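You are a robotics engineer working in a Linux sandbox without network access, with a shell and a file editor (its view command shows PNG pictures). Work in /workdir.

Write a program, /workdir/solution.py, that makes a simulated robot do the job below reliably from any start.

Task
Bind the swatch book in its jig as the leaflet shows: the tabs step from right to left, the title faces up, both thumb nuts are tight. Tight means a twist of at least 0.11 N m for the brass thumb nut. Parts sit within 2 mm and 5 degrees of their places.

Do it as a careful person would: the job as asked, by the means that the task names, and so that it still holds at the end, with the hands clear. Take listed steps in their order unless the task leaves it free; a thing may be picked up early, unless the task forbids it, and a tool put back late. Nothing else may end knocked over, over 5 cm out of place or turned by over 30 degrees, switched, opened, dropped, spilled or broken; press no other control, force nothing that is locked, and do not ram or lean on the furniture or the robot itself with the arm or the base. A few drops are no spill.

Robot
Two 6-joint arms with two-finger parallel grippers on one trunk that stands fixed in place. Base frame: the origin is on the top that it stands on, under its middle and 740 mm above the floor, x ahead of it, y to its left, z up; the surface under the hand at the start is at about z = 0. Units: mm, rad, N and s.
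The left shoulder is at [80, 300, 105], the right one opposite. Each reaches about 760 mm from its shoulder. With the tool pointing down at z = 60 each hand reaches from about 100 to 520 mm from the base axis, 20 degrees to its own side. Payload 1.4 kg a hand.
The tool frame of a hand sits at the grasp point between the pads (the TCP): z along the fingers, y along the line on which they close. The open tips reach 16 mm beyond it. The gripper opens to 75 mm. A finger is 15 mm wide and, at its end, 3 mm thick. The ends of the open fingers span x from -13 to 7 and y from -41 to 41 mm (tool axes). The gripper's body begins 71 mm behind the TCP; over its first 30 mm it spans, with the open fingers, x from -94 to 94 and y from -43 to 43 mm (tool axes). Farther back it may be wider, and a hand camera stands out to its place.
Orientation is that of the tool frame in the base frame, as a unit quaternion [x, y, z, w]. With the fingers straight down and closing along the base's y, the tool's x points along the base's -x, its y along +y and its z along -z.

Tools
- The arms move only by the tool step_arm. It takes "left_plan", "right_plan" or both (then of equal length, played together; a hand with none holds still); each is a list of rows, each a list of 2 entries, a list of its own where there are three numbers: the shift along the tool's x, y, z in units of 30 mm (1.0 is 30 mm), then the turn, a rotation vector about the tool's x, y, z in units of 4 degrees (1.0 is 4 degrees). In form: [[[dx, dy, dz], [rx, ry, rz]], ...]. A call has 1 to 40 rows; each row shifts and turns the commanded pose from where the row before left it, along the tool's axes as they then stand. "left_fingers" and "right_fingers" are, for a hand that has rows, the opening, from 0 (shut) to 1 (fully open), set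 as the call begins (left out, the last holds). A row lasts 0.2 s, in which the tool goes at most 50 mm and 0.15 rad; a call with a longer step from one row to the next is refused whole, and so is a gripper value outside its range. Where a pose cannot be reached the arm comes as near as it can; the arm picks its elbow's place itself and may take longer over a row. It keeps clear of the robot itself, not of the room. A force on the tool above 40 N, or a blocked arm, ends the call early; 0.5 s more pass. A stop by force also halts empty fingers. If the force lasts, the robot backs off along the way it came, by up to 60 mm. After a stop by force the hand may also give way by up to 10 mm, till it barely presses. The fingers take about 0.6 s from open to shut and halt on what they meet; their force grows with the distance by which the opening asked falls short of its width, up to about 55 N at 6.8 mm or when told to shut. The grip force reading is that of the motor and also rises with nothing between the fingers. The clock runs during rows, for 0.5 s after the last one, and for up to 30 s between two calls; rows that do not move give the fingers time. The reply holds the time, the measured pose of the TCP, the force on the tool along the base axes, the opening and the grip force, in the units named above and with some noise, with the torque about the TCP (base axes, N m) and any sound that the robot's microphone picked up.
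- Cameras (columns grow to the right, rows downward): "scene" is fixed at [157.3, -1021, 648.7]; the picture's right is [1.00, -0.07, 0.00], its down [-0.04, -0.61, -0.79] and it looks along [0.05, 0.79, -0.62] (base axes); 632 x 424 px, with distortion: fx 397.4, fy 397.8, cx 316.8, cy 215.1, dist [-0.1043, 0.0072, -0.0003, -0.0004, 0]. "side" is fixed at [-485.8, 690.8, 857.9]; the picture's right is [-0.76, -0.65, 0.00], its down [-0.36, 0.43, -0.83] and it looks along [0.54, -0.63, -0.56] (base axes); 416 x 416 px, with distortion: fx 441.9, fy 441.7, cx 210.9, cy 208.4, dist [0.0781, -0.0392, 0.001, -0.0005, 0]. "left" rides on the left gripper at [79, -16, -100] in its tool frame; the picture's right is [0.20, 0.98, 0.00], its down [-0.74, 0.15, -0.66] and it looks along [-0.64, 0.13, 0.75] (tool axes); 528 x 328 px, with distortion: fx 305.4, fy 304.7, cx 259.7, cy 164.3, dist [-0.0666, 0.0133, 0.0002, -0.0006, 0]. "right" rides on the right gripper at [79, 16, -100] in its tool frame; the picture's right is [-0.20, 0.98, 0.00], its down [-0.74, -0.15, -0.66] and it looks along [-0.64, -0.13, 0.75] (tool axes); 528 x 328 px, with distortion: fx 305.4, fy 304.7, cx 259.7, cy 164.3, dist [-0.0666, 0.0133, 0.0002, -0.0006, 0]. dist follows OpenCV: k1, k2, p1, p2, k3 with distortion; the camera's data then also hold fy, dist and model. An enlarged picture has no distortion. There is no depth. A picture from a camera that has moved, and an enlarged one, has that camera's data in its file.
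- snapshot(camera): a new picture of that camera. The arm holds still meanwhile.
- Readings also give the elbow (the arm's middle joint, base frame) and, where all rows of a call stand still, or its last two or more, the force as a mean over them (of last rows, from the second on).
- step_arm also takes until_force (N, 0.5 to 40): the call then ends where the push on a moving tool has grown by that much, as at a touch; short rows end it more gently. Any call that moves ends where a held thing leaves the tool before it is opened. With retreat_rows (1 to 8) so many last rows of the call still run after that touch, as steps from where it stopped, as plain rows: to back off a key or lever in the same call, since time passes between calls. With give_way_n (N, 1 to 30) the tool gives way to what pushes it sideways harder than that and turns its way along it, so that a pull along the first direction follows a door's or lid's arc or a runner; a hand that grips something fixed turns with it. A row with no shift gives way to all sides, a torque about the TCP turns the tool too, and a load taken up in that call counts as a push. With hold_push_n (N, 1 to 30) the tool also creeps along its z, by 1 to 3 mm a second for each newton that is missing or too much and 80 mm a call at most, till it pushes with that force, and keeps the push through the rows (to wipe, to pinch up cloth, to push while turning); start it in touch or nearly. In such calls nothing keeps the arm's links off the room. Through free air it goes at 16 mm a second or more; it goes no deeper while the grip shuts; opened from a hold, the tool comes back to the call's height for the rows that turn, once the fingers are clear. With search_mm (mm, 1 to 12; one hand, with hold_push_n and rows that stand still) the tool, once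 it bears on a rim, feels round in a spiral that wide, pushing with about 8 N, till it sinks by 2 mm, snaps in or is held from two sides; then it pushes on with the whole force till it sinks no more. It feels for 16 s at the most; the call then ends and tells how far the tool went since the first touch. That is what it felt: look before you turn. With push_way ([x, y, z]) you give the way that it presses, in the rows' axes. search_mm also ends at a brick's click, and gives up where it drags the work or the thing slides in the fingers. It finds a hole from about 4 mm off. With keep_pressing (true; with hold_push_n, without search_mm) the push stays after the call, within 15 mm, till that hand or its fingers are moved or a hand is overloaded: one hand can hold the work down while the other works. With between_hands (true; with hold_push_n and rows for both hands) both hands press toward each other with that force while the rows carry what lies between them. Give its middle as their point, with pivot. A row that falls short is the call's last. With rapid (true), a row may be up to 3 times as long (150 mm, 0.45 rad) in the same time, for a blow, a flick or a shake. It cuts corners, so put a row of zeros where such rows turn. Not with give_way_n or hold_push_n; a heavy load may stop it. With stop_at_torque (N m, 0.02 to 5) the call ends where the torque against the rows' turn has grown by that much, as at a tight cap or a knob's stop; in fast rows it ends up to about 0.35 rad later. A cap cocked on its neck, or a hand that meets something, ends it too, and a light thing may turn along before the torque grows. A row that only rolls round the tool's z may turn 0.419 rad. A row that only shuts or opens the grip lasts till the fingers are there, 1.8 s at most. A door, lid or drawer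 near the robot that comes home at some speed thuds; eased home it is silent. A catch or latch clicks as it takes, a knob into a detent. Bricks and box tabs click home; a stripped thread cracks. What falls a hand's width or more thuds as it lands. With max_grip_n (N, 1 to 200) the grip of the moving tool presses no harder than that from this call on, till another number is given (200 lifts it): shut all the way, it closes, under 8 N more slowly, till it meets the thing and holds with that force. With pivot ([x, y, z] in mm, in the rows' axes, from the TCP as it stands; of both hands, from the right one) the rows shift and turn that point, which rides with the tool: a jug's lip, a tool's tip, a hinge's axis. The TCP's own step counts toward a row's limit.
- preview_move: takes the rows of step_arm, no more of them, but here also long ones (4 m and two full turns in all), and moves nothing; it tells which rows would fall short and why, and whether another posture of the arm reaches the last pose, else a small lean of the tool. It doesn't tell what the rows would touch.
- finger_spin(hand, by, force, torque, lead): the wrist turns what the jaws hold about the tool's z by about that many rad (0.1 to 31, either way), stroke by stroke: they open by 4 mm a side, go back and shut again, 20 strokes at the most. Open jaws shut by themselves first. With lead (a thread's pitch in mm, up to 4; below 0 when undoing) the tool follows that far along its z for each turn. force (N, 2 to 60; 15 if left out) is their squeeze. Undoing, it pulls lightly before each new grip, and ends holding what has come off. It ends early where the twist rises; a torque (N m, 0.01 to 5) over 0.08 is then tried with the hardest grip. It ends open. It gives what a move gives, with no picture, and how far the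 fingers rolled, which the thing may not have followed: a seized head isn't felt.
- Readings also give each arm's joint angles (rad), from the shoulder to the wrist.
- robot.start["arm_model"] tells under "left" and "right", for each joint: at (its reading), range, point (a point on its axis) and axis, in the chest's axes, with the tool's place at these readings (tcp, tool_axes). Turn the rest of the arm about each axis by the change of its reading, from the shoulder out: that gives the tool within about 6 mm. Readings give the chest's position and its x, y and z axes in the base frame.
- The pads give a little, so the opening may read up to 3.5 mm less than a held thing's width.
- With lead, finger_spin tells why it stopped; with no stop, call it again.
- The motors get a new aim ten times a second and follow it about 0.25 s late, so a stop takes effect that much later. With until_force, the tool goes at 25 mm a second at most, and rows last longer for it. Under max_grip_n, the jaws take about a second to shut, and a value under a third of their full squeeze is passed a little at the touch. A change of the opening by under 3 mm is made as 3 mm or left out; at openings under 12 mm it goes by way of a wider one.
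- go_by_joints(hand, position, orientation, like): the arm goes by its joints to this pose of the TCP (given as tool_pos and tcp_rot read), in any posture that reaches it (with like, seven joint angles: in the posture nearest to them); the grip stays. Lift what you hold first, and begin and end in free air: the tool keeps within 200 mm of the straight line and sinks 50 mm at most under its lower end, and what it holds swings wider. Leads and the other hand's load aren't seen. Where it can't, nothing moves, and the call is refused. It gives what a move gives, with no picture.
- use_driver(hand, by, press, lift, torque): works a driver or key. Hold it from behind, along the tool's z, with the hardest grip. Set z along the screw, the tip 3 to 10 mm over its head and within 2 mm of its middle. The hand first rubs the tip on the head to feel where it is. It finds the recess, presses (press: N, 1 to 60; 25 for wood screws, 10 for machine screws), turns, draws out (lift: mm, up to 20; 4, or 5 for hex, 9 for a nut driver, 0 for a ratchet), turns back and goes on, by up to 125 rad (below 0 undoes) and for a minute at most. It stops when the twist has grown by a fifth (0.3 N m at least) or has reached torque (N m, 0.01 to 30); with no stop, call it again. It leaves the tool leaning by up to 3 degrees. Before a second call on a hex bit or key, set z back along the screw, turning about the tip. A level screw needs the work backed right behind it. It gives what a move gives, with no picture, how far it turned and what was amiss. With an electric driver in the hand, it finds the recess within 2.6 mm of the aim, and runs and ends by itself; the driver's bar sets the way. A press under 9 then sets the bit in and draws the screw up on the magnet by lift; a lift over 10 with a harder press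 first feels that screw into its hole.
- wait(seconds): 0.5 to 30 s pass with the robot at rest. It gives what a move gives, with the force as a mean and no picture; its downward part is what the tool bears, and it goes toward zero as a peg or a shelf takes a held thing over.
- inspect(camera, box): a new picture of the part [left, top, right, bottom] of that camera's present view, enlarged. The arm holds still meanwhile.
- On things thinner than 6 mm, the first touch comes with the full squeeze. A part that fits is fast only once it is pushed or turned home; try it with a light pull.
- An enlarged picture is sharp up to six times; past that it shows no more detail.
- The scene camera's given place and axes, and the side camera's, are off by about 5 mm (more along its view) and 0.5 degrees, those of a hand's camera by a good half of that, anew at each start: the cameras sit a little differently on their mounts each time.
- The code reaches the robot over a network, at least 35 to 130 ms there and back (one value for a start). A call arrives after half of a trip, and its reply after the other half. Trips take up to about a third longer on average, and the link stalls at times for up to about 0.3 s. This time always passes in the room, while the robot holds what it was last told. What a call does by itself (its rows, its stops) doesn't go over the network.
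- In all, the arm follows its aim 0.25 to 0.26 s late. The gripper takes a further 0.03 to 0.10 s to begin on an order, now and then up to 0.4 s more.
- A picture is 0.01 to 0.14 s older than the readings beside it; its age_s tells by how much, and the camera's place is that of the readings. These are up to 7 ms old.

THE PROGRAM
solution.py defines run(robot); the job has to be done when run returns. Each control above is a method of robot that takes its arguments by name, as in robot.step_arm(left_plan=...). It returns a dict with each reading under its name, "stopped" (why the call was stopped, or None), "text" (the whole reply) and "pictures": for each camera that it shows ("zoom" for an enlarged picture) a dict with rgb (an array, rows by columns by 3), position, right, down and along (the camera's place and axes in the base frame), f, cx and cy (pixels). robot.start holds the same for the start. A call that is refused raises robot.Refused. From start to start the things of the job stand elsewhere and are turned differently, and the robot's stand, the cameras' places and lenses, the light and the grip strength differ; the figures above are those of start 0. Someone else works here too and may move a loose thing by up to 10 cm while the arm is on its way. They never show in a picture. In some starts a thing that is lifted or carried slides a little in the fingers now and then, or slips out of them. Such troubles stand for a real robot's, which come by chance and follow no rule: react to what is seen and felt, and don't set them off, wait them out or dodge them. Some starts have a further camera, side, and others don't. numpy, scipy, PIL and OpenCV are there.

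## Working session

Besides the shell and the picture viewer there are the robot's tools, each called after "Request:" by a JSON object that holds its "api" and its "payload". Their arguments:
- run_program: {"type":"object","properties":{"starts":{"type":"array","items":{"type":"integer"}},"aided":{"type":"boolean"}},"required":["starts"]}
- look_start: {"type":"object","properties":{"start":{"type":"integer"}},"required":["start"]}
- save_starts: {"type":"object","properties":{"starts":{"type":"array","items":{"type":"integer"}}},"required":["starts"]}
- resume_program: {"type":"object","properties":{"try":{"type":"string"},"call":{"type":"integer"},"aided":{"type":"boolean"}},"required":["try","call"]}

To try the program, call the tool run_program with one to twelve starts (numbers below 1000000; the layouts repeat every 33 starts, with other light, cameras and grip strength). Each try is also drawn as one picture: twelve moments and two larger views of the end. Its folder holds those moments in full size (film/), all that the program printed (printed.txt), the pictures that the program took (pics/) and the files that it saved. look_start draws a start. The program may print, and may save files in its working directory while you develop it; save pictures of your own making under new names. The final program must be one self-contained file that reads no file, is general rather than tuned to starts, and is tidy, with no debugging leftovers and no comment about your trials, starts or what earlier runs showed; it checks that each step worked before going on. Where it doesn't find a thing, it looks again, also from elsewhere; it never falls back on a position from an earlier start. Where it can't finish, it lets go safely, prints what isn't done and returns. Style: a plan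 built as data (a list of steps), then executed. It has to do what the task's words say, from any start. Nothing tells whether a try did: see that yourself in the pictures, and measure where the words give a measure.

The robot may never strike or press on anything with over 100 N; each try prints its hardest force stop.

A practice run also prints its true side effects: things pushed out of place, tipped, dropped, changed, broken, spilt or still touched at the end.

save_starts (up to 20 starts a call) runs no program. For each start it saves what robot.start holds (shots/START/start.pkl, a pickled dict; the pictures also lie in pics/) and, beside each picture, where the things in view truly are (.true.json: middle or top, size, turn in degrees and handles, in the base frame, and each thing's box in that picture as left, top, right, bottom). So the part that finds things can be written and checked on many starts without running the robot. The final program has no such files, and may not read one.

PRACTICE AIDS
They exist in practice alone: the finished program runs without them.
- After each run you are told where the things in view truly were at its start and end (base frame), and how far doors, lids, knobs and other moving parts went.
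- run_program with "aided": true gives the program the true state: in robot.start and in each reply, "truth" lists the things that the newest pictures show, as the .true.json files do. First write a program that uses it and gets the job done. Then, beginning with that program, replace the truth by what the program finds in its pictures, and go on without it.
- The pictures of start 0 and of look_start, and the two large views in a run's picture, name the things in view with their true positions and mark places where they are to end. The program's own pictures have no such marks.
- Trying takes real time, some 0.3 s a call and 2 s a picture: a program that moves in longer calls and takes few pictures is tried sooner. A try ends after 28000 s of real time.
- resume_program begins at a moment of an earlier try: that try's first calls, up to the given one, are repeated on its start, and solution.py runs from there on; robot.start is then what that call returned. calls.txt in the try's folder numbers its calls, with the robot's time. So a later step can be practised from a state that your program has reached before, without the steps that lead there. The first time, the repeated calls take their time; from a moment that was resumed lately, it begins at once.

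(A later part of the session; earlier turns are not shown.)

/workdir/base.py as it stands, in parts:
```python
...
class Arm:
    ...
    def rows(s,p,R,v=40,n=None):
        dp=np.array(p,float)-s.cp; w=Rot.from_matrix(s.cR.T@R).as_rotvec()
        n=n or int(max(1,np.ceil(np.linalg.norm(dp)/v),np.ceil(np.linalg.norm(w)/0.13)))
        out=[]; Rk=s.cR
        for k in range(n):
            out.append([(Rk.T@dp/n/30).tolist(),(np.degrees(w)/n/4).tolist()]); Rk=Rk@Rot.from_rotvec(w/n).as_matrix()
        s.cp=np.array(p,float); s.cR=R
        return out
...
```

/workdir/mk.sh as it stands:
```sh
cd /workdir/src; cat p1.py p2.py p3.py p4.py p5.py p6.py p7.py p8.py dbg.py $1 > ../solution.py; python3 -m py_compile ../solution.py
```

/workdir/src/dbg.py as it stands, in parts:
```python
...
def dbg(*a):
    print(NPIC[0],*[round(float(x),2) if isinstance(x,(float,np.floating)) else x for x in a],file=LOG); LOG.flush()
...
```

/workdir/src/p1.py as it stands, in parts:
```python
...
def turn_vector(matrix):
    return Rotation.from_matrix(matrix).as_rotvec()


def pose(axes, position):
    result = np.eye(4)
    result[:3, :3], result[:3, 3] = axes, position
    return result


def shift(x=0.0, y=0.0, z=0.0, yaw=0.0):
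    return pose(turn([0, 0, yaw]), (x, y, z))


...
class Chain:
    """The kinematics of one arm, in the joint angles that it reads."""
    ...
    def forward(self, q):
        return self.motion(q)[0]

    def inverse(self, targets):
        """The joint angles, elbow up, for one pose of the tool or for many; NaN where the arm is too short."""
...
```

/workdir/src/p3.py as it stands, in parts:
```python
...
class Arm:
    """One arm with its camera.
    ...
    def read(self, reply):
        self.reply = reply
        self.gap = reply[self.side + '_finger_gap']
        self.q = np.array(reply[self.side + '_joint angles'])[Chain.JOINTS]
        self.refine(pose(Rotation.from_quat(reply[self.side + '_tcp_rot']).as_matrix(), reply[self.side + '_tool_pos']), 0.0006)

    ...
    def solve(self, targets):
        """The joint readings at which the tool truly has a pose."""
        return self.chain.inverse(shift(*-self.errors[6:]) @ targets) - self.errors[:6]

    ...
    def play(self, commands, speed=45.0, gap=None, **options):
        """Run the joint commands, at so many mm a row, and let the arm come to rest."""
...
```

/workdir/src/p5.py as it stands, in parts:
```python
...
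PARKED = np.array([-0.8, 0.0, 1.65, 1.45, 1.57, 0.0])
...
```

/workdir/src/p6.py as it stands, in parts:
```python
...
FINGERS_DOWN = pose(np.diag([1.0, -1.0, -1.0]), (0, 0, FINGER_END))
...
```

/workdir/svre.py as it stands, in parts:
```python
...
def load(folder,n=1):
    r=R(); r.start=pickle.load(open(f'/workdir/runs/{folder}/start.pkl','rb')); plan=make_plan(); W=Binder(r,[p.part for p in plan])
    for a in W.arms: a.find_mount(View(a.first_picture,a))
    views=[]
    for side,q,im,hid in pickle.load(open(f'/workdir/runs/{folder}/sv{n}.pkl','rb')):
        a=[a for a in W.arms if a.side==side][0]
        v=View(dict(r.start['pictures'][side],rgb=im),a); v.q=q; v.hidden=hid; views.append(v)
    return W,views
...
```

```bash
cd /workdir && python3 - <<'E'
import pickle,glob,numpy as np,re
np.set_printoptions(precision=2,suppress=True,linewidth=200)
for d in sorted(glob.glob('runs/042_*')):
    cks=sorted(glob.glob(d+'/ck_*.pkl'),key=lambda f:int(re.findall(r'ck_(\d+)',f)[0]))
    print(d)
    for f in [cks[1],cks[3],cks[6],cks[10],cks[12]]:
        s=pickle.load(open(f,'rb'))
        print('  ',s['n'],*[f"{a['friction']*100} {a['sag']*100}" for a in s['arms']])
E
cat runs/016_start0/log.txt | tail -12 | cut -c1-400; cat runs/017_start0/log.txt | tail -12 | cut -c1-400; grep -n 'max_grip\|finger_spin' runs/029_start0/solution.py runs/025_start0/solution.py
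```

```text
runs/042_start67
   76 [0.64 1.77 1.79 2.03 1.58 1.34] [-0.02 -0.08  0.14 -0.31  0.03 -0.07] [0.33 1.72 1.77 2.03 1.82 1.45] [ 0.25 -0.49  0.02  0.2   0.11  0.24]
   189 [0.58 1.98 1.86 2.24 1.59 1.32] [-0.29 -1.38  0.38 -1.03  0.07 -0.14] [0.33 1.73 1.53 2.02 1.82 1.38] [ 0.19 -0.28 -0.77  0.21  0.13 -0.02]
   321 [0.5  2.54 1.89 2.08 1.6  1.36] [-0.16 -1.08  0.47 -0.48  0.09 -0.  ] [0.41 1.69 1.6  2.06 1.74 1.34] [ 0.26 -0.03 -0.54  0.09 -0.14 -0.15]
   454 [0.41 2.55 1.65 2.05 1.61 1.33] [ 0.05 -0.94 -0.31 -0.37  0.11 -0.09] [0.49 1.83 1.4  2.26 1.35 1.56] [-0.08 -0.96 -0.06 -0.57  0.56  1.12]
   523 [0.42 2.65 1.76 2.01 1.57 1.32] [ 0.02 -0.59  0.05 -0.25  0.   -0.14] [-0.03  2.38  1.13  2.27  1.88  1.14] [-1.82  0.89 -0.97 -0.63  2.33 -0.29]
runs/042_start68
   83 [0.41 1.74 1.58 1.88 1.53 1.58] [ 0.01 -0.55 -0.44  0.39  0.02 -0.23] [0.83 1.78 1.67 1.99 1.74 1.12] [ 0.09 -0.42 -0.2   0.03 -0.06  0.13]
   160 [0.59 2.2  1.71 2.17 1.5  1.57] [-0.17 -1.    0.01 -0.55 -0.07 -0.28] [0.85 2.07 1.54 1.91 1.77 1.14] [ 0.42  0.55 -0.61  0.3   0.07  0.19]
   246 [0.59 2.2  1.71 2.17 1.5  1.57] [-0.17 -1.    0.01 -0.55 -0.07 -0.28] [0.73 2.08 1.42 1.94 1.8  1.08] [-0.23  0.4  -0.14  0.19 -0.15 -0.02]
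   425 [0.6  2.17 1.64 2.01 1.58 1.66] [ 0.21 -1.1  -0.23 -0.02  0.2   0.01] [0.58 1.94 1.42 1.89 1.81 1.1 ] [ 0.09 -0.05 -0.14  0.38 -0.11  0.05]
   506 [0.6  2.3  1.68 1.94 1.56 1.64] [ 0.04 -1.21 -0.08  0.19  0.12 -0.04] [0.57 2.05 1.4  1.92 1.8  1.05] [-0.01  0.3  -0.19  0.28 -0.13 -0.09]
runs/042_start69
   81 [0.12 1.52 1.34 1.98 1.63 1.58] [ 0.21  0.62  0.44 -0.17  0.18  0.37] [0.34 1.84 1.58 1.74 1.78 1.04] [ 0.47  0.12 -0.56 -0.22 -0.04  0.26]
   203 [0.33 1.33 1.45 1.83 1.65 1.58] [-0.09 -0.01  0.8   0.33  0.25  0.36] [0.26 1.87 1.52 1.63 1.71 0.92] [ 0.15  0.22 -0.75  0.15 -0.24 -0.15]
   327 [0.33 1.33 1.45 1.83 1.65 1.58] [-0.09 -0.01  0.8   0.33  0.25  0.36] [0.19 1.98 1.48 1.58 1.69 0.97] [-0.1   0.58 -0.9   0.31 -0.34  0.03]
   500 [0.48 1.41 1.34 2.08 1.67 1.57] [ 0.15  0.24  0.44 -0.53  0.3   0.34] [0.13 1.76 1.36 1.52 1.74 1.03] [ 0.05 -0.15 -1.28  0.51 -0.16  0.25]
   588 [0.28 1.25 1.59 2.15 1.6  1.51] [ 0.49 -0.3   1.28 -0.74  0.08  0.15] [-0.28  1.92  1.43  1.69  1.65  0.95] [-0.02  0.38 -1.03 -0.06 -0.45 -0.03]
runs/042_start70
   86 [0.94 1.49 1.64 2.05 1.67 1.52] [-0.36 -0.07  0.15 -0.34 -0.01 -0.3 ] [0.65 1.8  1.59 2.   1.81 1.48] [-0.04 -0.29 -0.71 -0.01 -0.01 -0.08]
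   167 [1.02 0.92 1.36 1.76 1.66 1.56] [-0.09  0.02 -0.79  0.62 -0.02 -0.15] [0.65 1.8  1.59 2.   1.81 1.48] [-0.04 -0.29 -0.71 -0.01 -0.01 -0.08]
   308 [1.04 0.99 1.41 1.78 1.72 1.73] [ 0.13  0.23 -0.62  0.56  0.16  0.42] [0.66 1.86 1.45 1.91 1.76 1.51] [ 0.47 -0.09 -1.18  0.28 -0.17  0.01]
   500 [0.62 1.45 1.92 1.44 1.72 1.65] [-0.4  -0.19 -1.59  0.17  0.09  0.09] [0.55 2.16 2.1  2.34 1.67 1.23] [ 0.12 -0.78 -0.03 -0.7  -0.27 -0.11]
   567 [0.6  1.   2.07 1.43 1.71 1.51] [-0.47 -0.46 -1.07  0.2   0.08 -0.35] [0.65 2.16 1.88 2.34 1.67 1.23] [-0.2  -0.78 -0.75 -0.7  -0.27 -0.11]
runs/042_start71
   92 [0.55 1.26 1.62 1.96 2.01 1.22] [ 0.02  0.29 -0.29  0.14  0.01 -0.52] [0.57 1.64 1.58 1.6  1.59 1.24] [-0.19 -0.34 -1.1  -0.51 -0.19 -0.09]
   177 [0.68 0.63 1.52 1.95 2.04 1.35] [ 0.44  0.19 -0.62  0.18  0.14 -0.1 ] [0.57 1.64 1.58 1.6  1.59 1.24] [-0.19 -0.34 -1.1  -0.51 -0.19 -0.09]
   321 [0.86 0.29 1.6  1.9  2.06 1.44] [ 0.64  0.81 -0.35  0.33  0.19  0.19] [0.61 1.73 1.68 1.5  1.68 1.24] [ 0.1  -0.04 -0.78 -0.19  0.12 -0.09]
   524 [1.17 0.43 1.45 1.89 2.1  1.59] [ 0.68  1.29 -0.87  0.36  0.32  0.72] [0.54 1.79 1.63 1.44 1.58 1.29] [ 0.36  0.14 -0.92  0.01 -0.2   0.06]
   596 [ 1.04 -0.35  1.56  1.91  2.09  1.48] [ 0.26 -1.31 -0.5   0.31  0.29  0.34] [0.54 1.79 1.63 1.44 1.58 1.29] [ 0.36  0.14 -0.92  0.01 -0.2   0.06]
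runs/042_start72
   79 [0.75 1.17 1.89 1.89 1.58 0.34] [ 0.37 -0.2  -0.17 -0.06  0.32  0.53] [0.42 1.72 1.7  2.08 1.65 1.61] [-0.06 -0.06 -0.01 -0.08  0.03 -0.19]
   153 [0.72 1.12 1.94 1.91 1.59 0.54] [ 0.27 -0.36  0.01 -0.12  0.35  1.23] [0.42 1.72 1.7  2.08 1.65 1.61] [-0.06 -0.06 -0.01 -0.08  0.03 -0.19]
   258 [0.72 0.96 1.98 1.91 1.33 0.45] [ 0.28 -0.51  0.15 -0.13 -0.52  0.92] [0.42 1.72 1.7  2.08 1.65 1.61] [-0.06 -0.06 -0.01 -0.08  0.03 -0.19]
   423 [0.79 0.73 2.05 1.98 1.55 0.49] [ 0.49 -1.12  0.37 -0.35  0.21  1.06] [0.42 1.72 1.7  2.08 1.65 1.61] [-0.06 -0.06 -0.01 -0.08  0.03 -0.19]
   492 [0.72 0.82 2.04 1.82 1.44 0.56] [ 0.27 -0.82  0.34  0.19 -0.16  1.29] [0.42 1.72 1.7  2.08 1.65 1.61] [-0.06 -0.06 -0.01 -0.08  0.03 -0.19]
runs/042_start73
   79 [0.6  1.83 1.13 1.97 1.16 1.44] [-0.16 -0.35  0.44  0.1  -0.11 -0.21] [0.88 1.85 1.54 2.06 2.08 1.62] [-0.25 -0.17 -0.53 -0.21 -0.   -0.1 ]
   187 [0.58 1.29 1.05 1.94 1.25 1.47] [-0.22 -0.15  0.17  0.21  0.18 -0.1 ] [0.88 1.85 1.54 2.06 2.08 1.62] [-0.25 -0.17 -0.53 -0.21 -0.   -0.1 ]
   308 [1.   1.37 1.08 1.84 1.45 1.51] [0.36 0.12 0.27 0.52 0.84 0.03] [0.83 1.77 1.47 1.95 2.06 1.61] [-0.11 -0.43 -0.75  0.15 -0.08 -0.15]
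   540 [1.03 1.28 1.16 1.95 1.35 1.5 ] [ 0.39 -0.17  0.54  0.18  0.5   0.  ] [0.73 1.86 1.6  1.99 2.08 1.62] [ 0.05 -0.12 -0.35  0.05 -0.   -0.09]
   602 [0.94 0.06 1.17 1.92 1.34 1.33] [ 0.08 -1.08  0.59  0.26  0.49 -0.57] [0.73 1.86 1.6  1.99 2.08 1.62] [ 0.05 -0.12 -0.35  0.05 -0.   -0.09]
runs/042_start74
   86 [1.29 0.7  1.7  2.11 1.4  0.65] [-0.02 -0.27 -0.2   0.25  0.49  0.57] [0.57 1.37 1.62 1.84 1.61 1.4 ] [ 0.33  0.46 -0.49  0.01  0.09 -0.29]
   171 [1.32 0.88 1.63 2.15 1.27 0.57] [ 0.06  0.33 -0.42  0.12  0.06  0.29] [0.57 1.37 1.62 1.84 1.61 1.4 ] [ 0.33  0.46 -0.49  0.01  0.09 -0.29]
   309 [1.2  0.95 1.55 1.94 1.36 0.51] [ 0.66 -0.04 -0.7   0.82  0.36  0.09] [0.41 1.31 1.8  2.   1.63 1.48] [ 0.35  0.26  0.14 -0.51  0.18 -0.03]
   495 [1.02 0.9  1.39 1.73 1.31 0.67] [ 0.08 -0.19 -1.23  1.52  0.19  0.62] [0.41 1.31 1.8  2.   1.63 1.48] [ 0.35  0.26  0.14 -0.51  0.18 -0.03]
   588 [1.17 0.78 1.51 1.81 1.39 0.78] [ 0.55 -0.62 -0.82  1.25  0.48  0.98] [0.41 1.31 1.8  2.   1.63 1.48] [ 0.35  0.26  0.14 -0.51  0.18 -0.03]
runs/042_start75
   86 [0.19 1.6  1.94 1.98 1.78 1.65] [ 0.   -0.2  -0.44  0.43  0.32 -0.07] [0.5  1.67 1.19 2.05 1.68 1.26] [ 0.81 -0.06  0.03 -0.46  0.19  0.67]
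   185 [0.24 2.48 2.39 2.47 1.8  1.62] [ 0.17 -0.68 -0.92  0.79  0.37 -0.17] [0.5  1.67 1.19 2.05 1.68 1.26] [ 0.81 -0.06  0.03 -0.46  0.19  0.67]
   353 [0.28 2.48 2.27 2.47 1.8  1.62] [ 0.03 -0.68 -1.34  0.79  0.37 -0.17] [0.23 1.72 1.56 2.22 1.58 1.01] [-0.07  0.09  1.24 -1.03 -0.15 -0.16]
   523 [0.28 2.48 2.27 2.47 1.8  1.62] [ 0.03 -0.68 -1.34  0.79  0.37 -0.17] [0.29 1.71 1.36 2.04 1.65 1.04] [ 0.1  -0.15  0.58 -0.41  0.07 -0.06]
   654 [0.5  2.44 2.41 2.55 1.76 1.58] [-0.06 -0.82 -0.85  0.53  0.24 -0.31] [0.34 1.49 1.22 2.01 1.69 1.05] [-1.   -0.9   0.12 -0.32  0.22 -0.03]
runs/042_start86
   90 [0.75 1.22 1.03 1.89 1.55 1.09] [-0.27 -0.22  0.64  0.19 -0.14 -0.19] [0.61 1.39 1.87 1.5  1.72 1.42] [ 0.12  0.04 -0.52  0.59  0.05 -0.12]
   165 [0.74 2.06 1.51 2.14 1.61 1.02] [-0.29 -0.59  0.32  0.    0.07 -0.44] [0.61 1.39 1.87 1.5  1.72 1.42] [ 0.12  0.04 -0.52  0.59  0.05 -0.12]
   217 [0.78 1.55 1.46 2.05 1.54 1.14] [-0.15 -0.29  0.18  0.33 -0.19 -0.03] [0.61 1.39 1.87 1.5  1.72 1.42] [ 0.12  0.04 -0.52  0.59  0.05 -0.12]
   315 [0.87 1.63 1.29 1.97 1.61 1.2 ] [ 0.16 -0.01 -0.4   0.59  0.06  0.16] [0.61 1.39 1.87 1.5  1.72 1.42] [ 0.12  0.04 -0.52  0.59  0.05 -0.12]
   324 [0.84 1.54 1.37 2.01 1.6  1.15] [ 0.05 -0.33 -0.12  0.46  0.   -0.01] [0.61 1.39 1.87 1.5  1.72 1.42] [ 0.12  0.04 -0.52  0.59  0.05 -0.12]
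runs/042_start93
   82 [0.78 1.78 1.65 1.82 1.78 1.38] [ 0.08 -0.3  -0.79  0.37  0.07 -0.04] [0.7  0.84 1.21 1.93 1.59 1.43] [-0.04 -0.23  0.44 -0.16 -0.15  0.08]
   188 [0.74 2.01 1.63 1.74 1.78 1.4 ] [ 0.13  0.49 -0.87  0.63  0.08  0.  ] [0.69 1.17 1.16 1.94 1.62 1.36] [-0.13  0.86  0.27 -0.18 -0.04 -0.16]
   334 [0.74 2.01 1.63 1.74 1.78 1.4 ] [ 0.13  0.49 -0.87  0.63  0.08  0.  ] [0.69 0.72 1.27 1.97 1.71 1.33] [-0.13 -0.64  0.63 -0.3   0.25 -0.28]
   485 [0.74 2.01 1.63 1.74 1.78 1.4 ] [ 0.13  0.49 -0.87  0.63  0.08  0.  ] [0.64 1.01 1.18 1.97 1.7  1.25] [-0.3   0.35  0.33 -0.28  0.21 -0.53]
   583 [0.74 2.01 1.63 1.74 1.78 1.4 ] [ 0.13  0.49 -0.87  0.63  0.08  0.  ] [0.6  0.96 1.34 2.02 1.66 1.19] [-0.46  0.16  0.85 -0.45  0.09 -0.72]
runs/042_start97
   85 [0.75 1.75 1.68 1.04 1.61 1.31] [ 0.04 -0.57  0.07 -0.74  0.4   0.08] [0.66 1.61 1.99 2.06 1.66 1.3 ] [-0.04 -0.51  0.11  0.2  -0.18  0.07]
   163 [0.82 1.87 1.47 0.92 1.51 1.4 ] [ 0.28 -0.14 -0.6  -0.33  0.06  0.36] [0.66 1.61 1.99 2.06 1.66 1.3 ] [-0.04 -0.51  0.11  0.2  -0.18  0.07]
   235 [0.5  1.19 1.74 0.9  1.55 1.13] [-0.81 -0.92  0.27 -0.27  0.22 -0.54] [0.66 1.61 1.99 2.06 1.66 1.3 ] [-0.04 -0.51  0.11  0.2  -0.18  0.07]
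   401 [0.83 1.43 1.58 0.95 1.5  1.39] [ 0.28 -0.12 -0.24 -0.43  0.02  0.32] [0.66 1.61 1.99 2.06 1.66 1.3 ] [-0.04 -0.51  0.11  0.2  -0.18  0.07]
   481 [0.9  1.78 1.69 1.05 1.66 1.33] [ 0.53 -1.25  0.11 -0.75  0.57  0.13] [0.66 1.61 1.99 2.06 1.66 1.3 ] [-0.04 -0.51  0.11  0.2  -0.18  0.07]
0 ASTRAY right [-0.08  0.5   1.57  1.09  0.88  0.25] [-0.73 -0.33  1.91  1.55  1.6   0.07] 30
0 round nut1 [ 522.55 -345.39  -27.79] 0.64 36 [ 529.28 -364.75  -40.05]
0 round nut1 [522.11 -92.51 -22.54] 0.88 49 [524.65 -88.14 -20.52]
0 round nut1 [523.03 -83.63 -20.04] 0.95 53 [523.53 -85.43 -19.54]
0 TEXT right ['right hand out of reach, approached as far as the arm can: row 6 (row 6: joint 4 at its end (1 is at the shoulder); short by 32.0 mm and 0.087 rad)'] [0.06 1.14 0.33 1.46 0.49 0.3 ] [ 0.14 -0.14  1.62  1.57  0.84  1.64]
0 ASTRAY right [0.06 1.14 0.33 1.46 0.49 0.3 ] [ 0.14 -0.14  1.62  1.57  0.84  1.64] 30
0 round nut1 [ 687.   -272.5    -9.95] 0.0 0 [ 687.   -272.5    -9.95]
0 TEXT right ['right hand out of reach, approached as far as the arm can: row 1 (row 1: joint 4 at its end (1 is at the shoulder); short by 19.0 mm and 0.087 rad)'] [0.06 1.15 0.32 1.48 0.49 0.3 ] [ 0.22 -0.16  1.65  1.56  2.32 -1.56]
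0 TEXT right ['right hand out of reach, approached as far as the arm can: row 1 (row 1: joint 4 at its end (1 is at the shoulder); short by 5.0 mm and 0.07 rad)'] [0.06 1.15 0.31 1.5  0.49 0.28] [ 0.22 -0.16  1.65  1.56  2.32 -1.56]
0 ASTRAY right [0.06 1.15 0.31 1.5  0.49 0.28] [ 0.22 -0.16  1.65  1.56  2.32 -1.56] 41
0 round nut1 [ 661.67 -221.2     0.1 ] 0.33 5 [ 657.07 -218.09   -1.02]
0 TEXT right ['stops so far: 1, the hardest at 46 N', 'stopped in row 13 (right hand): the force on the tool passed its limit at 46 N (the readings are from after the stop); the commanded pose is now the measured one'] [ 0.03  0.83  1.5  -0.29  0.66  1.76] [ 0.62 -0.17  1.66  1.57  2.34 -1.57]
right_grasp_force: 16.1
right_joint angles: [0.312, -0.108, 0.0, 2.199, 1.087, 1.58, 2.04]
right_elbow: [52.1, -303.1, 367.1]
chest position: [-0.0, 0.0, 105.0]
chest axes: [[1.0, 0.0, 0.0], [0.0, 1.0, 0.0], [0.0, 0.0, 1.0]]
fingers rolled: 1.798
strokes: 5
stopped: the arm has no room for the strokes
37 None time_s: 970.2
 0.05 [ 267.03 -189.27   34.29] 74.4
38 None time_s: 1035.2
 0.05 [ 260.72 -191.96   18.53] 74.8
runs/029_start0/solution.py:555:        self.play([], gap=gap, max_grip_n=force)
runs/025_start0/solution.py:1235:        r=robot.finger_spin(hand=A.side,by=[6,25,25][k],force=20,torque=0.15,lead=0.8); A.read(r); dbg(r['stopped'],r['time_s'],r['text'].split('left_tool')[0],r['fingers rolled'],r['strokes'],W.held[:3,3],A.gap,A.q)
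```

```bash
cd /workdir && cat > src/e29.py <<'E'
def run(robot):
    out=[]
    arms=[Arm(robot,s) for s in ('right','left')]
    for A in arms:
        s=1 if A.side=='left' else -1
        for pos in ((270,s*230,70),(420,s*130,70)):
            T=shift(*pos,np.arctan2(pos[1]-A.chain.foot[1],pos[0]-A.chain.foot[0])+np.pi)@FINGERS_DOWN
            q0=A.solve(T); A.play([q0]); w=np.array([1,1,1,-1,1,1.])
            dbg(A.side,pos,q0)
            for d in [-0.06,0.1]+[0.002]*5+[0.005]*2+[0.01]+[-0.06]+[-0.002]*4+[-0.01]+[0.01]*6:
                b=A.q.copy(); A.play([A.command+w*d],speed=6)
                dbg('%6.3f'%d,'moved',(A.q-b)*w*100,'lag',(A.command-A.q)*w*100)
        A.play([PARKED*(-s,1,1,1,1,1)*(0.3,1,1,1,1,1)])
E
sh mk.sh e29.py
```

```text
(no output)
```

Request:
{"api": "run_program", "payload": {"starts": [69,71]}}

```text
start 69: the program ran to its end; ended at 177 s after 96 calls; force stops 0; side effects: none; picture: runs/044_start69/film.png
truly, at the start (base frame, mm): black swatch board middle [236.0, -315.0, 14.0], turned -164.0 degrees; purple swatch board middle [236.0, 322.0, 14.0], turned 174.0 degrees; blue swatch board middle [393.0, -199.0, 14.0], turned 15.0 degrees; teal swatch board middle [414.0, 291.0, 14.0], turned -5.0 degrees; green swatch board middle [215.0, -232.0, 14.0], turned -166.0 degrees; yellow swatch board middle [245.0, 407.0, 14.0], turned 176.0 degrees; orange swatch board middle [414.0, -283.0, 14.0], turned 12.0 degrees; red swatch board middle [225.0, 224.0, 14.0], turned -8.0 degrees; white swatch board middle [260.0, -410.0, 14.0], turned 13.0 degrees; brown front cover middle [424.0, 382.0, 14.0], turned -8.0 degrees; silver washer middle [356.0, 217.0, 14.0], turned -96.0 degrees; silver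 washer middle [385.0, -373.0, 14.0], turned -76.0 degrees; brass thumb nut middle [435.0, 78.0, 6.0], turned 157.0 degrees; brass thumb nut middle [375.0, -16.0, 6.0], turned 18.0 degrees; slatted rest middle [325.0, 306.0, 6.0], turned -96.0 degrees; slatted rest middle [325.0, -299.0, 6.0], turned -76.0 degrees
truly, at the end (base frame, mm): black swatch board middle [236.0, -315.0, 14.0], turned -164.0 degrees; purple swatch board middle [236.0, 322.0, 14.0], turned 174.0 degrees; blue swatch board middle [393.0, -199.0, 14.0], turned 15.0 degrees; teal swatch board middle [414.0, 291.0, 14.0], turned -5.0 degrees; green swatch board middle [215.0, -232.0, 14.0], turned -166.0 degrees; yellow swatch board middle [245.0, 407.0, 14.0], turned 176.0 degrees; orange swatch board middle [414.0, -283.0, 14.0], turned 12.0 degrees; red swatch board middle [225.0, 224.0, 14.0], turned -8.0 degrees; white swatch board middle [260.0, -410.0, 14.0], turned 13.0 degrees; brown front cover middle [424.0, 382.0, 14.0], turned -8.0 degrees; silver washer middle [356.0, 217.0, 14.0], turned -96.0 degrees; silver washer middle [385.0, -373.0, 14.0], turned -76.0 degrees; brass thumb nut middle [435.0, 78.0, 6.0], turned 157.0 degrees; brass thumb nut middle [375.0, -16.0, 6.0], turned 18.0 degrees; slatted rest middle [325.0, -299.0, 6.0], turned -76.0 degrees; slatted rest middle [325.0, 306.0, 6.0], turned -96.0 degrees

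start 71: the program ran to its end; ended at 185 s after 96 calls; force stops 0; side effects: none; picture: runs/044_start71/film.png
truly, at the start (base frame, mm): black swatch board middle [197.0, -577.0, 14.0], turned -158.0 degrees; purple swatch board middle [208.0, 121.0, 14.0], turned 168.0 degrees; blue swatch board middle [340.0, -445.0, 14.0], turned 21.0 degrees; teal swatch board middle [382.0, 73.0, 14.0], turned -11.0 degrees; green swatch board middle [167.0, -497.0, 14.0], turned -160.0 degrees; yellow swatch board middle [225.0, 205.0, 14.0], turned 170.0 degrees; orange swatch board middle [370.0, -526.0, 14.0], turned 18.0 degrees; red swatch board middle [188.0, 25.0, 14.0], turned -14.0 degrees; white swatch board middle [232.0, -669.0, 14.0], turned 19.0 degrees; brown front cover middle [400.0, 163.0, 14.0], turned -14.0 degrees; silver washer middle [351.0, -618.0, 14.0], turned -70.0 degrees; brass thumb nut middle [464.0, -164.0, 6.0], turned -173.0 degrees; brass thumb nut middle [465.0, -232.0, 6.0], turned -152.0 degrees; back cover middle [264.0, -220.0, 30.0], turned -90.0 degrees; slatted rest middle [295.0, 97.0, 6.0], turned -102.0 degrees; leaflet middle [653.0, -152.0, 133.0], turned -90.0 degrees
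truly, at the end (base frame, mm): black swatch board middle [197.0, -577.0, 14.0], turned -158.0 degrees; purple swatch board middle [208.0, 121.0, 14.0], turned 168.0 degrees; blue swatch board middle [340.0, -445.0, 14.0], turned 21.0 degrees; teal swatch board middle [382.0, 73.0, 14.0], turned -11.0 degrees; green swatch board middle [167.0, -497.0, 14.0], turned -160.0 degrees; yellow swatch board middle [225.0, 205.0, 14.0], turned 170.0 degrees; orange swatch board middle [370.0, -526.0, 14.0], turned 18.0 degrees; red swatch board middle [188.0, 25.0, 14.0], turned -14.0 degrees; white swatch board middle [232.0, -669.0, 14.0], turned 19.0 degrees; brown front cover middle [400.0, 163.0, 14.0], turned -14.0 degrees; silver washer middle [351.0, -618.0, 14.0], turned -70.0 degrees; brass thumb nut middle [464.0, -164.0, 6.0], turned -173.0 degrees; brass thumb nut middle [465.0, -232.0, 6.0], turned -152.0 degrees; back cover middle [264.0, -220.0, 30.0], turned -90.0 degrees; slatted rest middle [295.0, 97.0, 6.0], turned -102.0 degrees; slatted rest middle [284.0, -551.0, 6.0], turned -70.0 degrees
```

```bash
cd /workdir && sed -n 49,72p runs/044_start69/log.txt | cut -c3-; sed -n 1,48p runs/044_start71/log.txt | cut -c3-; for s in 69 71; do grep -E '^0 (right|left|-0.060| 0.100)' runs/044_start$s/log.txt | sed 's/moved.*lag//'; done
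```

```text
 0.100 moved [8.52 6.35 6.74 6.41 6.37 7.73] lag [1.11 1.91 1.14 1.62 2.06 1.4 ]
 0.002 moved [ 0.01 -0.05  0.01  0.04  0.01  0.  ] lag [1.3  2.16 1.32 1.78 2.25 1.6 ]
 0.002 moved [0.89 0.66 0.25 0.56 0.83 0.7 ] lag [0.61 1.71 1.27 1.42 1.62 1.1 ]
 0.002 moved [ 0.  0.  0. -0.  0.  0.] lag [0.81 1.91 1.47 1.62 1.82 1.3 ]
 0.002 moved [ 0.17  0.19  0.7   0.55 -0.05  0.18] lag [0.84 1.92 0.97 1.27 2.07 1.32]
 0.002 moved [0.71 0.25 0.35 0.4  0.8  0.52] lag [0.33 1.87 0.82 1.07 1.47 1.  ]
 0.005 moved [ 0.11  0.12  0.74  0.42 -0.02  0.24] lag [0.72 2.25 0.58 1.16 1.99 1.26]
 0.005 moved [0.66 0.99 0.17 0.4  0.66 1.25] lag [0.57 1.76 0.91 1.25 1.83 0.51]
 0.010 moved [0.84 0.88 0.82 0.83 0.84 0.5 ] lag [0.72 1.88 1.09 1.43 1.99 1.02]
-0.060 moved [-4.26 -2.3  -2.56 -2.59 -2.12 -4.07] lag [-1.01 -1.82 -2.35 -1.99 -1.89 -0.92]
-0.002 moved [-0.29 -0.35 -0.04 -0.21 -0.36  0.05] lag [-0.93 -1.67 -2.51 -1.98 -1.73 -1.17]
-0.002 moved [ 0.  0.  0. -0.  0.  0.] lag [-1.13 -1.87 -2.71 -2.18 -1.93 -1.37]
-0.002 moved [-0.27 -0.06 -0.81 -0.71  0.04 -0.29] lag [-1.06 -2.01 -2.1  -1.67 -2.17 -1.27]
-0.002 moved [-0.32 -0.5   0.01  0.08 -0.36 -0.05] lag [-0.94 -1.72 -2.31 -1.95 -2.01 -1.42]
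-0.010 moved [-1.83 -0.59 -0.98 -0.8  -1.4  -1.41] lag [-0.1  -2.13 -2.33 -2.14 -1.62 -1.01]
 0.010 moved [0.46 0.02 0.01 0.21 0.11 0.01] lag [ 0.44 -1.15 -1.34 -1.35 -0.72 -0.02]
 0.010 moved [ 0.52  0.02 -0.01  0.11  0.1   0.1 ] lag [ 0.92 -0.17 -0.34 -0.47  0.18  0.87]
 0.010 moved [ 1.4  -0.01  0.04  0.07  0.21  1.06] lag [0.52 0.84 0.62 0.46 0.97 0.82]
 0.010 moved [0.81 0.33 0.56 0.19 0.18 0.44] lag [0.71 1.51 1.06 1.27 1.79 1.38]
 0.010 moved [0.93 0.19 1.12 0.87 0.65 1.49] lag [0.78 2.32 0.95 1.4  2.14 0.89]
 0.010 moved [0.9  1.53 0.53 0.68 1.04 0.91] lag [0.88 1.79 1.42 1.72 2.09 0.97]
left (420, 130, 70) [ 0.44  0.7   1.03  1.41  1.57 -0.  ]
-0.060 moved [-4.76 -0.09 -7.   -6.93 -5.4  -6.43] lag [-0.76 -3.22 -2.25 -1.98 -1.99 -1.15]
 0.100 moved [8.19 4.   6.69 6.46 5.9  7.17] lag [1.05 2.78 1.06 1.56 2.11 1.69]
right (270, -230, 70) [ 0.32 -0.01  1.99  1.16  1.57  0.  ]
-0.060 moved [-3.79 -6.21 -1.92 -1.95 -2.36 -5.37] lag [-0.76 -1.76 -2.8  -2.2  -1.8  -1.13]
 0.100 moved [8.33 6.23 6.48 6.08 6.34 7.94] lag [0.91 2.02 0.72 1.72 1.86 0.93]
 0.002 moved [ 0.02  0.12 -0.02  0.21  0.01  0.01] lag [1.1  2.09 0.93 1.71 2.05 1.12]
 0.002 moved [ 0.22  1.    0.02 -0.02  0.09  0.03] lag [1.08 1.29 1.11 1.94 2.16 1.3 ]
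 0.002 moved [ 0.37  0.03 -0.01 -0.01  0.4   0.19] lag [0.9  1.46 1.32 2.15 1.96 1.31]
 0.002 moved [ 0.04 -0.02  0.06  0.45  0.01 -0.  ] lag [1.07 1.68 1.47 1.9  2.15 1.51]
 0.002 moved [ 0.18 -0.01  0.33  0.48 -0.01  0.2 ] lag [1.09 1.89 1.33 1.62 2.36 1.51]
 0.005 moved [1.17 0.41 0.48 0.32 0.68 0.84] lag [0.42 1.98 1.35 1.8  2.18 1.17]
 0.005 moved [0.41 0.37 0.64 0.42 0.8  0.92] lag [0.51 2.11 1.21 1.88 1.88 0.75]
 0.010 moved [1.03 0.38 0.   0.02 1.52 0.87] lag [0.48 2.73 2.21 2.86 1.35 0.88]
-0.060 moved [-4.45 -1.47 -1.47 -1.11 -2.86 -3.85] lag [-1.07 -1.8  -2.32 -2.03 -1.79 -1.27]
-0.002 moved [-0.3  -0.02 -0.03 -0.36 -0.04 -0.35] lag [-0.97 -1.98 -2.49 -1.87 -1.95 -1.12]
-0.002 moved [-0.02  0.04 -0.84 -0.55  0.03 -0.01] lag [-1.15 -2.22 -1.85 -1.51 -2.17 -1.31]
-0.002 moved [-0.6   0.03 -0.18 -0.16 -0.76 -0.35] lag [-0.76 -2.45 -1.87 -1.55 -1.61 -1.16]
-0.002 moved [-0.03 -0.06 -0.15 -0.07  0.03 -0.02] lag [-0.93 -2.58 -1.92 -1.68 -1.84 -1.34]
-0.010 moved [-0.81 -1.07 -0.99 -0.78 -0.64 -0.51] lag [-1.12 -2.52 -1.93 -1.9  -2.2  -1.83]
 0.010 moved [ 0.15  0.09 -0.02  0.18  0.08 -0.03] lag [-0.27 -1.6  -0.91 -1.08 -1.28 -0.8 ]
 0.010 moved [ 0.54  0.07 -0.01  0.12  0.15  0.17] lag [ 0.19 -0.67  0.1  -0.21 -0.42  0.03]
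 0.010 moved [ 0.34  0.09 -0.02  0.06  0.15 -0.02] lag [0.86 0.24 1.12 0.74 0.43 1.05]
 0.010 moved [ 0.86 -0.05  0.78  0.13  0.17  0.48] lag [1.   1.28 1.34 1.61 1.25 1.57]
 0.010 moved [0.62 0.56 0.77 0.67 0.04 1.17] lag [1.38 1.73 1.58 1.93 2.21 1.41]
 0.010 moved [1.35 0.68 1.27 1.09 1.35 0.97] lag [1.04 2.04 1.31 1.85 1.86 1.44]
right (420, -130, 70) [0.44 0.7  1.03 1.41 1.57 0.  ]
-0.060 moved [-4.5  -0.16 -7.19 -6.6  -5.86 -6.67] lag [-0.69 -3.12 -2.4  -2.57 -2.08 -0.89]
 0.100 moved [8.39 4.52 6.25 6.12 5.59 7.9 ] lag [0.92 2.37 1.36 1.31 2.33 1.21]
 0.002 moved [ 0.15  0.49  0.02 -0.01  0.25 -0.02] lag [0.97 2.07 1.54 1.52 2.28 1.43]
 0.002 moved [ 0.  0.  0. -0.  0.  0.] lag [1.17 2.27 1.74 1.72 2.48 1.63]
 0.002 moved [0.78 0.06 0.32 0.13 0.87 0.99] lag [0.59 2.41 1.61 1.79 1.81 0.84]
 0.002 moved [ 0.04 -0.05  1.05  0.61  0.03  0.02] lag [0.75 2.66 0.76 1.38 1.98 1.02]
 0.002 moved [ 0.19  0.31  0.02 -0.03  0.04  0.01] lag [0.76 2.54 0.94 1.61 2.15 1.21]
 0.005 moved [0.81 0.9  0.   0.29 0.76 0.67] lag [0.45 2.15 1.44 1.83 1.89 1.05]
 0.005 moved [0.04 0.01 0.5  0.7  0.01 0.22] lag [0.9  2.64 1.44 1.62 2.38 1.33]
 0.010 moved [1.07 1.01 1.7  1.52 1.1  0.91] lag [0.83 2.63 0.74 1.1  2.28 1.42]
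-0.060 moved [-4.58 -0.12 -4.31 -3.79 -2.05 -3.55] lag [-0.59 -3.25 -0.95 -1.11 -1.67 -1.03]
-0.002 moved [-0.07 -0.    0.01 -0.01  0.   -0.03] lag [-0.71 -3.45 -1.16 -1.3  -1.87 -1.2 ]
-0.002 moved [-0.07  0.03 -0.03 -0.02  0.   -0.15] lag [-0.84 -3.69 -1.32 -1.48 -2.08 -1.25]
-0.002 moved [-0.66 -0.38  0.03 -0.1  -0.83 -0.6 ] lag [-0.38 -3.5  -1.55 -1.58 -1.44 -0.85]
-0.002 moved [-0.01 -0.4   0.02  0.03  0.04 -0.2 ] lag [-0.57 -3.3  -1.77 -1.82 -1.69 -0.84]
-0.010 moved [-0.97 -0.04 -1.41 -1.4  -1.15 -0.64] lag [-0.6  -4.26 -1.36 -1.41 -1.54 -1.21]
 0.010 moved [ 0.25 -0.15  0.14  0.3   0.13  0.03] lag [ 0.16 -3.11 -0.5  -0.71 -0.67 -0.23]
 0.010 moved [ 0.4   0.02  0.04  0.19 -0.01  0.21] lag [ 0.76 -2.13  0.45  0.1   0.33  0.56]
 0.010 moved [ 0.87  0.1   0.03 -0.02  0.3   0.36] lag [ 0.89 -1.22  1.43  1.12  1.03  1.2 ]
 0.010 moved [0.88 0.01 0.95 0.27 0.11 0.55] lag [ 1.01 -0.23  1.47  1.86  1.92  1.65]
 0.010 moved [0.95 0.05 1.45 1.35 0.71 1.46] lag [1.06 0.72 1.02 1.51 2.21 1.18]
 0.010 moved [ 0.97 -0.03  1.54  1.73  1.09  0.57] lag [1.1  1.75 0.48 0.77 2.13 1.62]
left (270, 230, 70) [ 0.32 -0.01  1.99  1.16  1.57  0.  ]
-0.060 moved [-4.37 -5.57 -2.55 -2.82 -2.86 -5.21] lag [-0.62 -1.59 -2.25 -1.25 -1.58 -0.95]
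0 right (270, -230, 70) [ 0.32 -0.01  1.99  1.16  1.57 -0.  ]
0 -0.060  [-1.25 -2.07 -2.12 -1.93 -1.62 -2.3 ]
0  0.100  [1.   1.8  1.76 2.8  1.76 1.95]
0 -0.060  [-0.44 -2.27 -2.19 -2.15 -1.32 -1.55]
0 right (420, -130, 70) [ 0.44  0.7   1.03  1.41  1.57 -0.  ]
0 -0.060  [-0.58 -2.56 -1.75 -1.94 -1.34 -1.81]
0  0.100  [1.   2.63 1.47 1.67 2.09 1.89]
0 -0.060  [-0.58 -2.38 -1.32 -1.8  -1.69 -1.59]
0 left (270, 230, 70) [ 0.32 -0.01  1.99  1.16  1.57 -0.  ]
0 -0.060  [-0.37 -1.74 -2.12 -1.97 -1.57 -0.87]
0  0.100  [1.11 1.91 1.14 1.62 2.06 1.4 ]
0 -0.060  [-1.01 -1.82 -2.35 -1.99 -1.89 -0.92]
0 left (420, 130, 70) [ 0.44  0.7   1.03  1.41  1.57 -0.  ]
0 -0.060  [-0.76 -3.22 -2.25 -1.98 -1.99 -1.15]
0  0.100  [1.05 2.78 1.06 1.56 2.11 1.69]
0 -0.060  [-0.66 -2.86 -2.98 -2.81 -1.99 -0.91]
0 right (270, -230, 70) [ 0.32 -0.01  1.99  1.16  1.57  0.  ]
0 -0.060  [-0.76 -1.76 -2.8  -2.2  -1.8  -1.13]
0  0.100  [0.91 2.02 0.72 1.72 1.86 0.93]
0 -0.060  [-1.07 -1.8  -2.32 -2.03 -1.79 -1.27]
0 right (420, -130, 70) [0.44 0.7  1.03 1.41 1.57 0.  ]
0 -0.060  [-0.69 -3.12 -2.4  -2.57 -2.08 -0.89]
0  0.100  [0.92 2.37 1.36 1.31 2.33 1.21]
0 -0.060  [-0.59 -3.25 -0.95 -1.11 -1.67 -1.03]
0 left (270, 230, 70) [ 0.32 -0.01  1.99  1.16  1.57  0.  ]
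0 -0.060  [-0.62 -1.59 -2.25 -1.25 -1.58 -0.95]
0  0.100  [0.77 1.29 1.31 1.78 1.51 1.21]
0 -0.060  [-0.42 -1.78 -2.32 -1.66 -1.82 -0.73]
0 left (420, 130, 70) [0.44 0.7  1.03 1.41 1.57 0.  ]
0 -0.060  [-0.81 -3.34 -0.76 -0.76 -1.81 -1.2 ]
0  0.100  [0.66 2.7  0.86 1.23 1.67 1.03]
0 -0.060  [-0.52 -2.96 -2.47 -1.6  -1.24 -0.74]
```

```bash
cd /workdir && cat > j1.py <<'E'
import pickle,re,numpy as np
exec(open('src/p1.py').read())
np.set_printoptions(precision=2,suppress=True,linewidth=220)
FD=pose(np.diag([1.0,-1,-1]),(0,0,16))
for st in (69,71):
    start=pickle.load(open(f'runs/042_start{st}/start.pkl','rb'))
    L=open(f'runs/044_start{st}/log.txt').read().split('\n')
    i=0
    for side in ('right','left'):
        ch=Chain(start,side); s=1 if side=='left' else -1
        for pos in ((270,s*230,70),(420,s*130,70)):
            T=shift(*pos,np.arctan2(pos[1]-ch.foot[1],pos[0]-ch.foot[0])+np.pi)@FD
            c=ch.inverse(T); w=np.array([1,1,1,-1,1,1.]); i+=1; rows=[]
            for k in range(23):
                d=float(L[i].split()[1]); lag=np.array(re.findall(r'\[(.*?)\]',L[i])[1].split(),float)*w/100; i+=1
                c=c+w*d; rows.append((c,lag))
            R=rows[1:10]; m=np.mean([r[1] for r in R],0)
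            print(st,side,pos)
            for c,lag in R:
                P=ch.forward(c); E=ch.forward(c-lag+m)
                print('  cmd',P[:3,3],Rotation.from_matrix(P[:3,:3]).as_quat()*100,'eff',E[:3,3],Rotation.from_matrix(E[:3,:3]).as_quat()*100,'d',E[:3,3]-P[:3,3],turn_vector(E[:3,:3]@P[:3,:3].T)*100)
E
python3 j1.py | head -60
```

```text
Traceback (most recent call last):
  File "/workdir/j1.py", line 15, in <module>
    d=float(L[i].split()[1]); lag=np.array(re.findall(r'\[(.*?)\]',L[i])[1].split(),float)*w/100; i+=1
ValueError: could not convert string to float: 'right'
```

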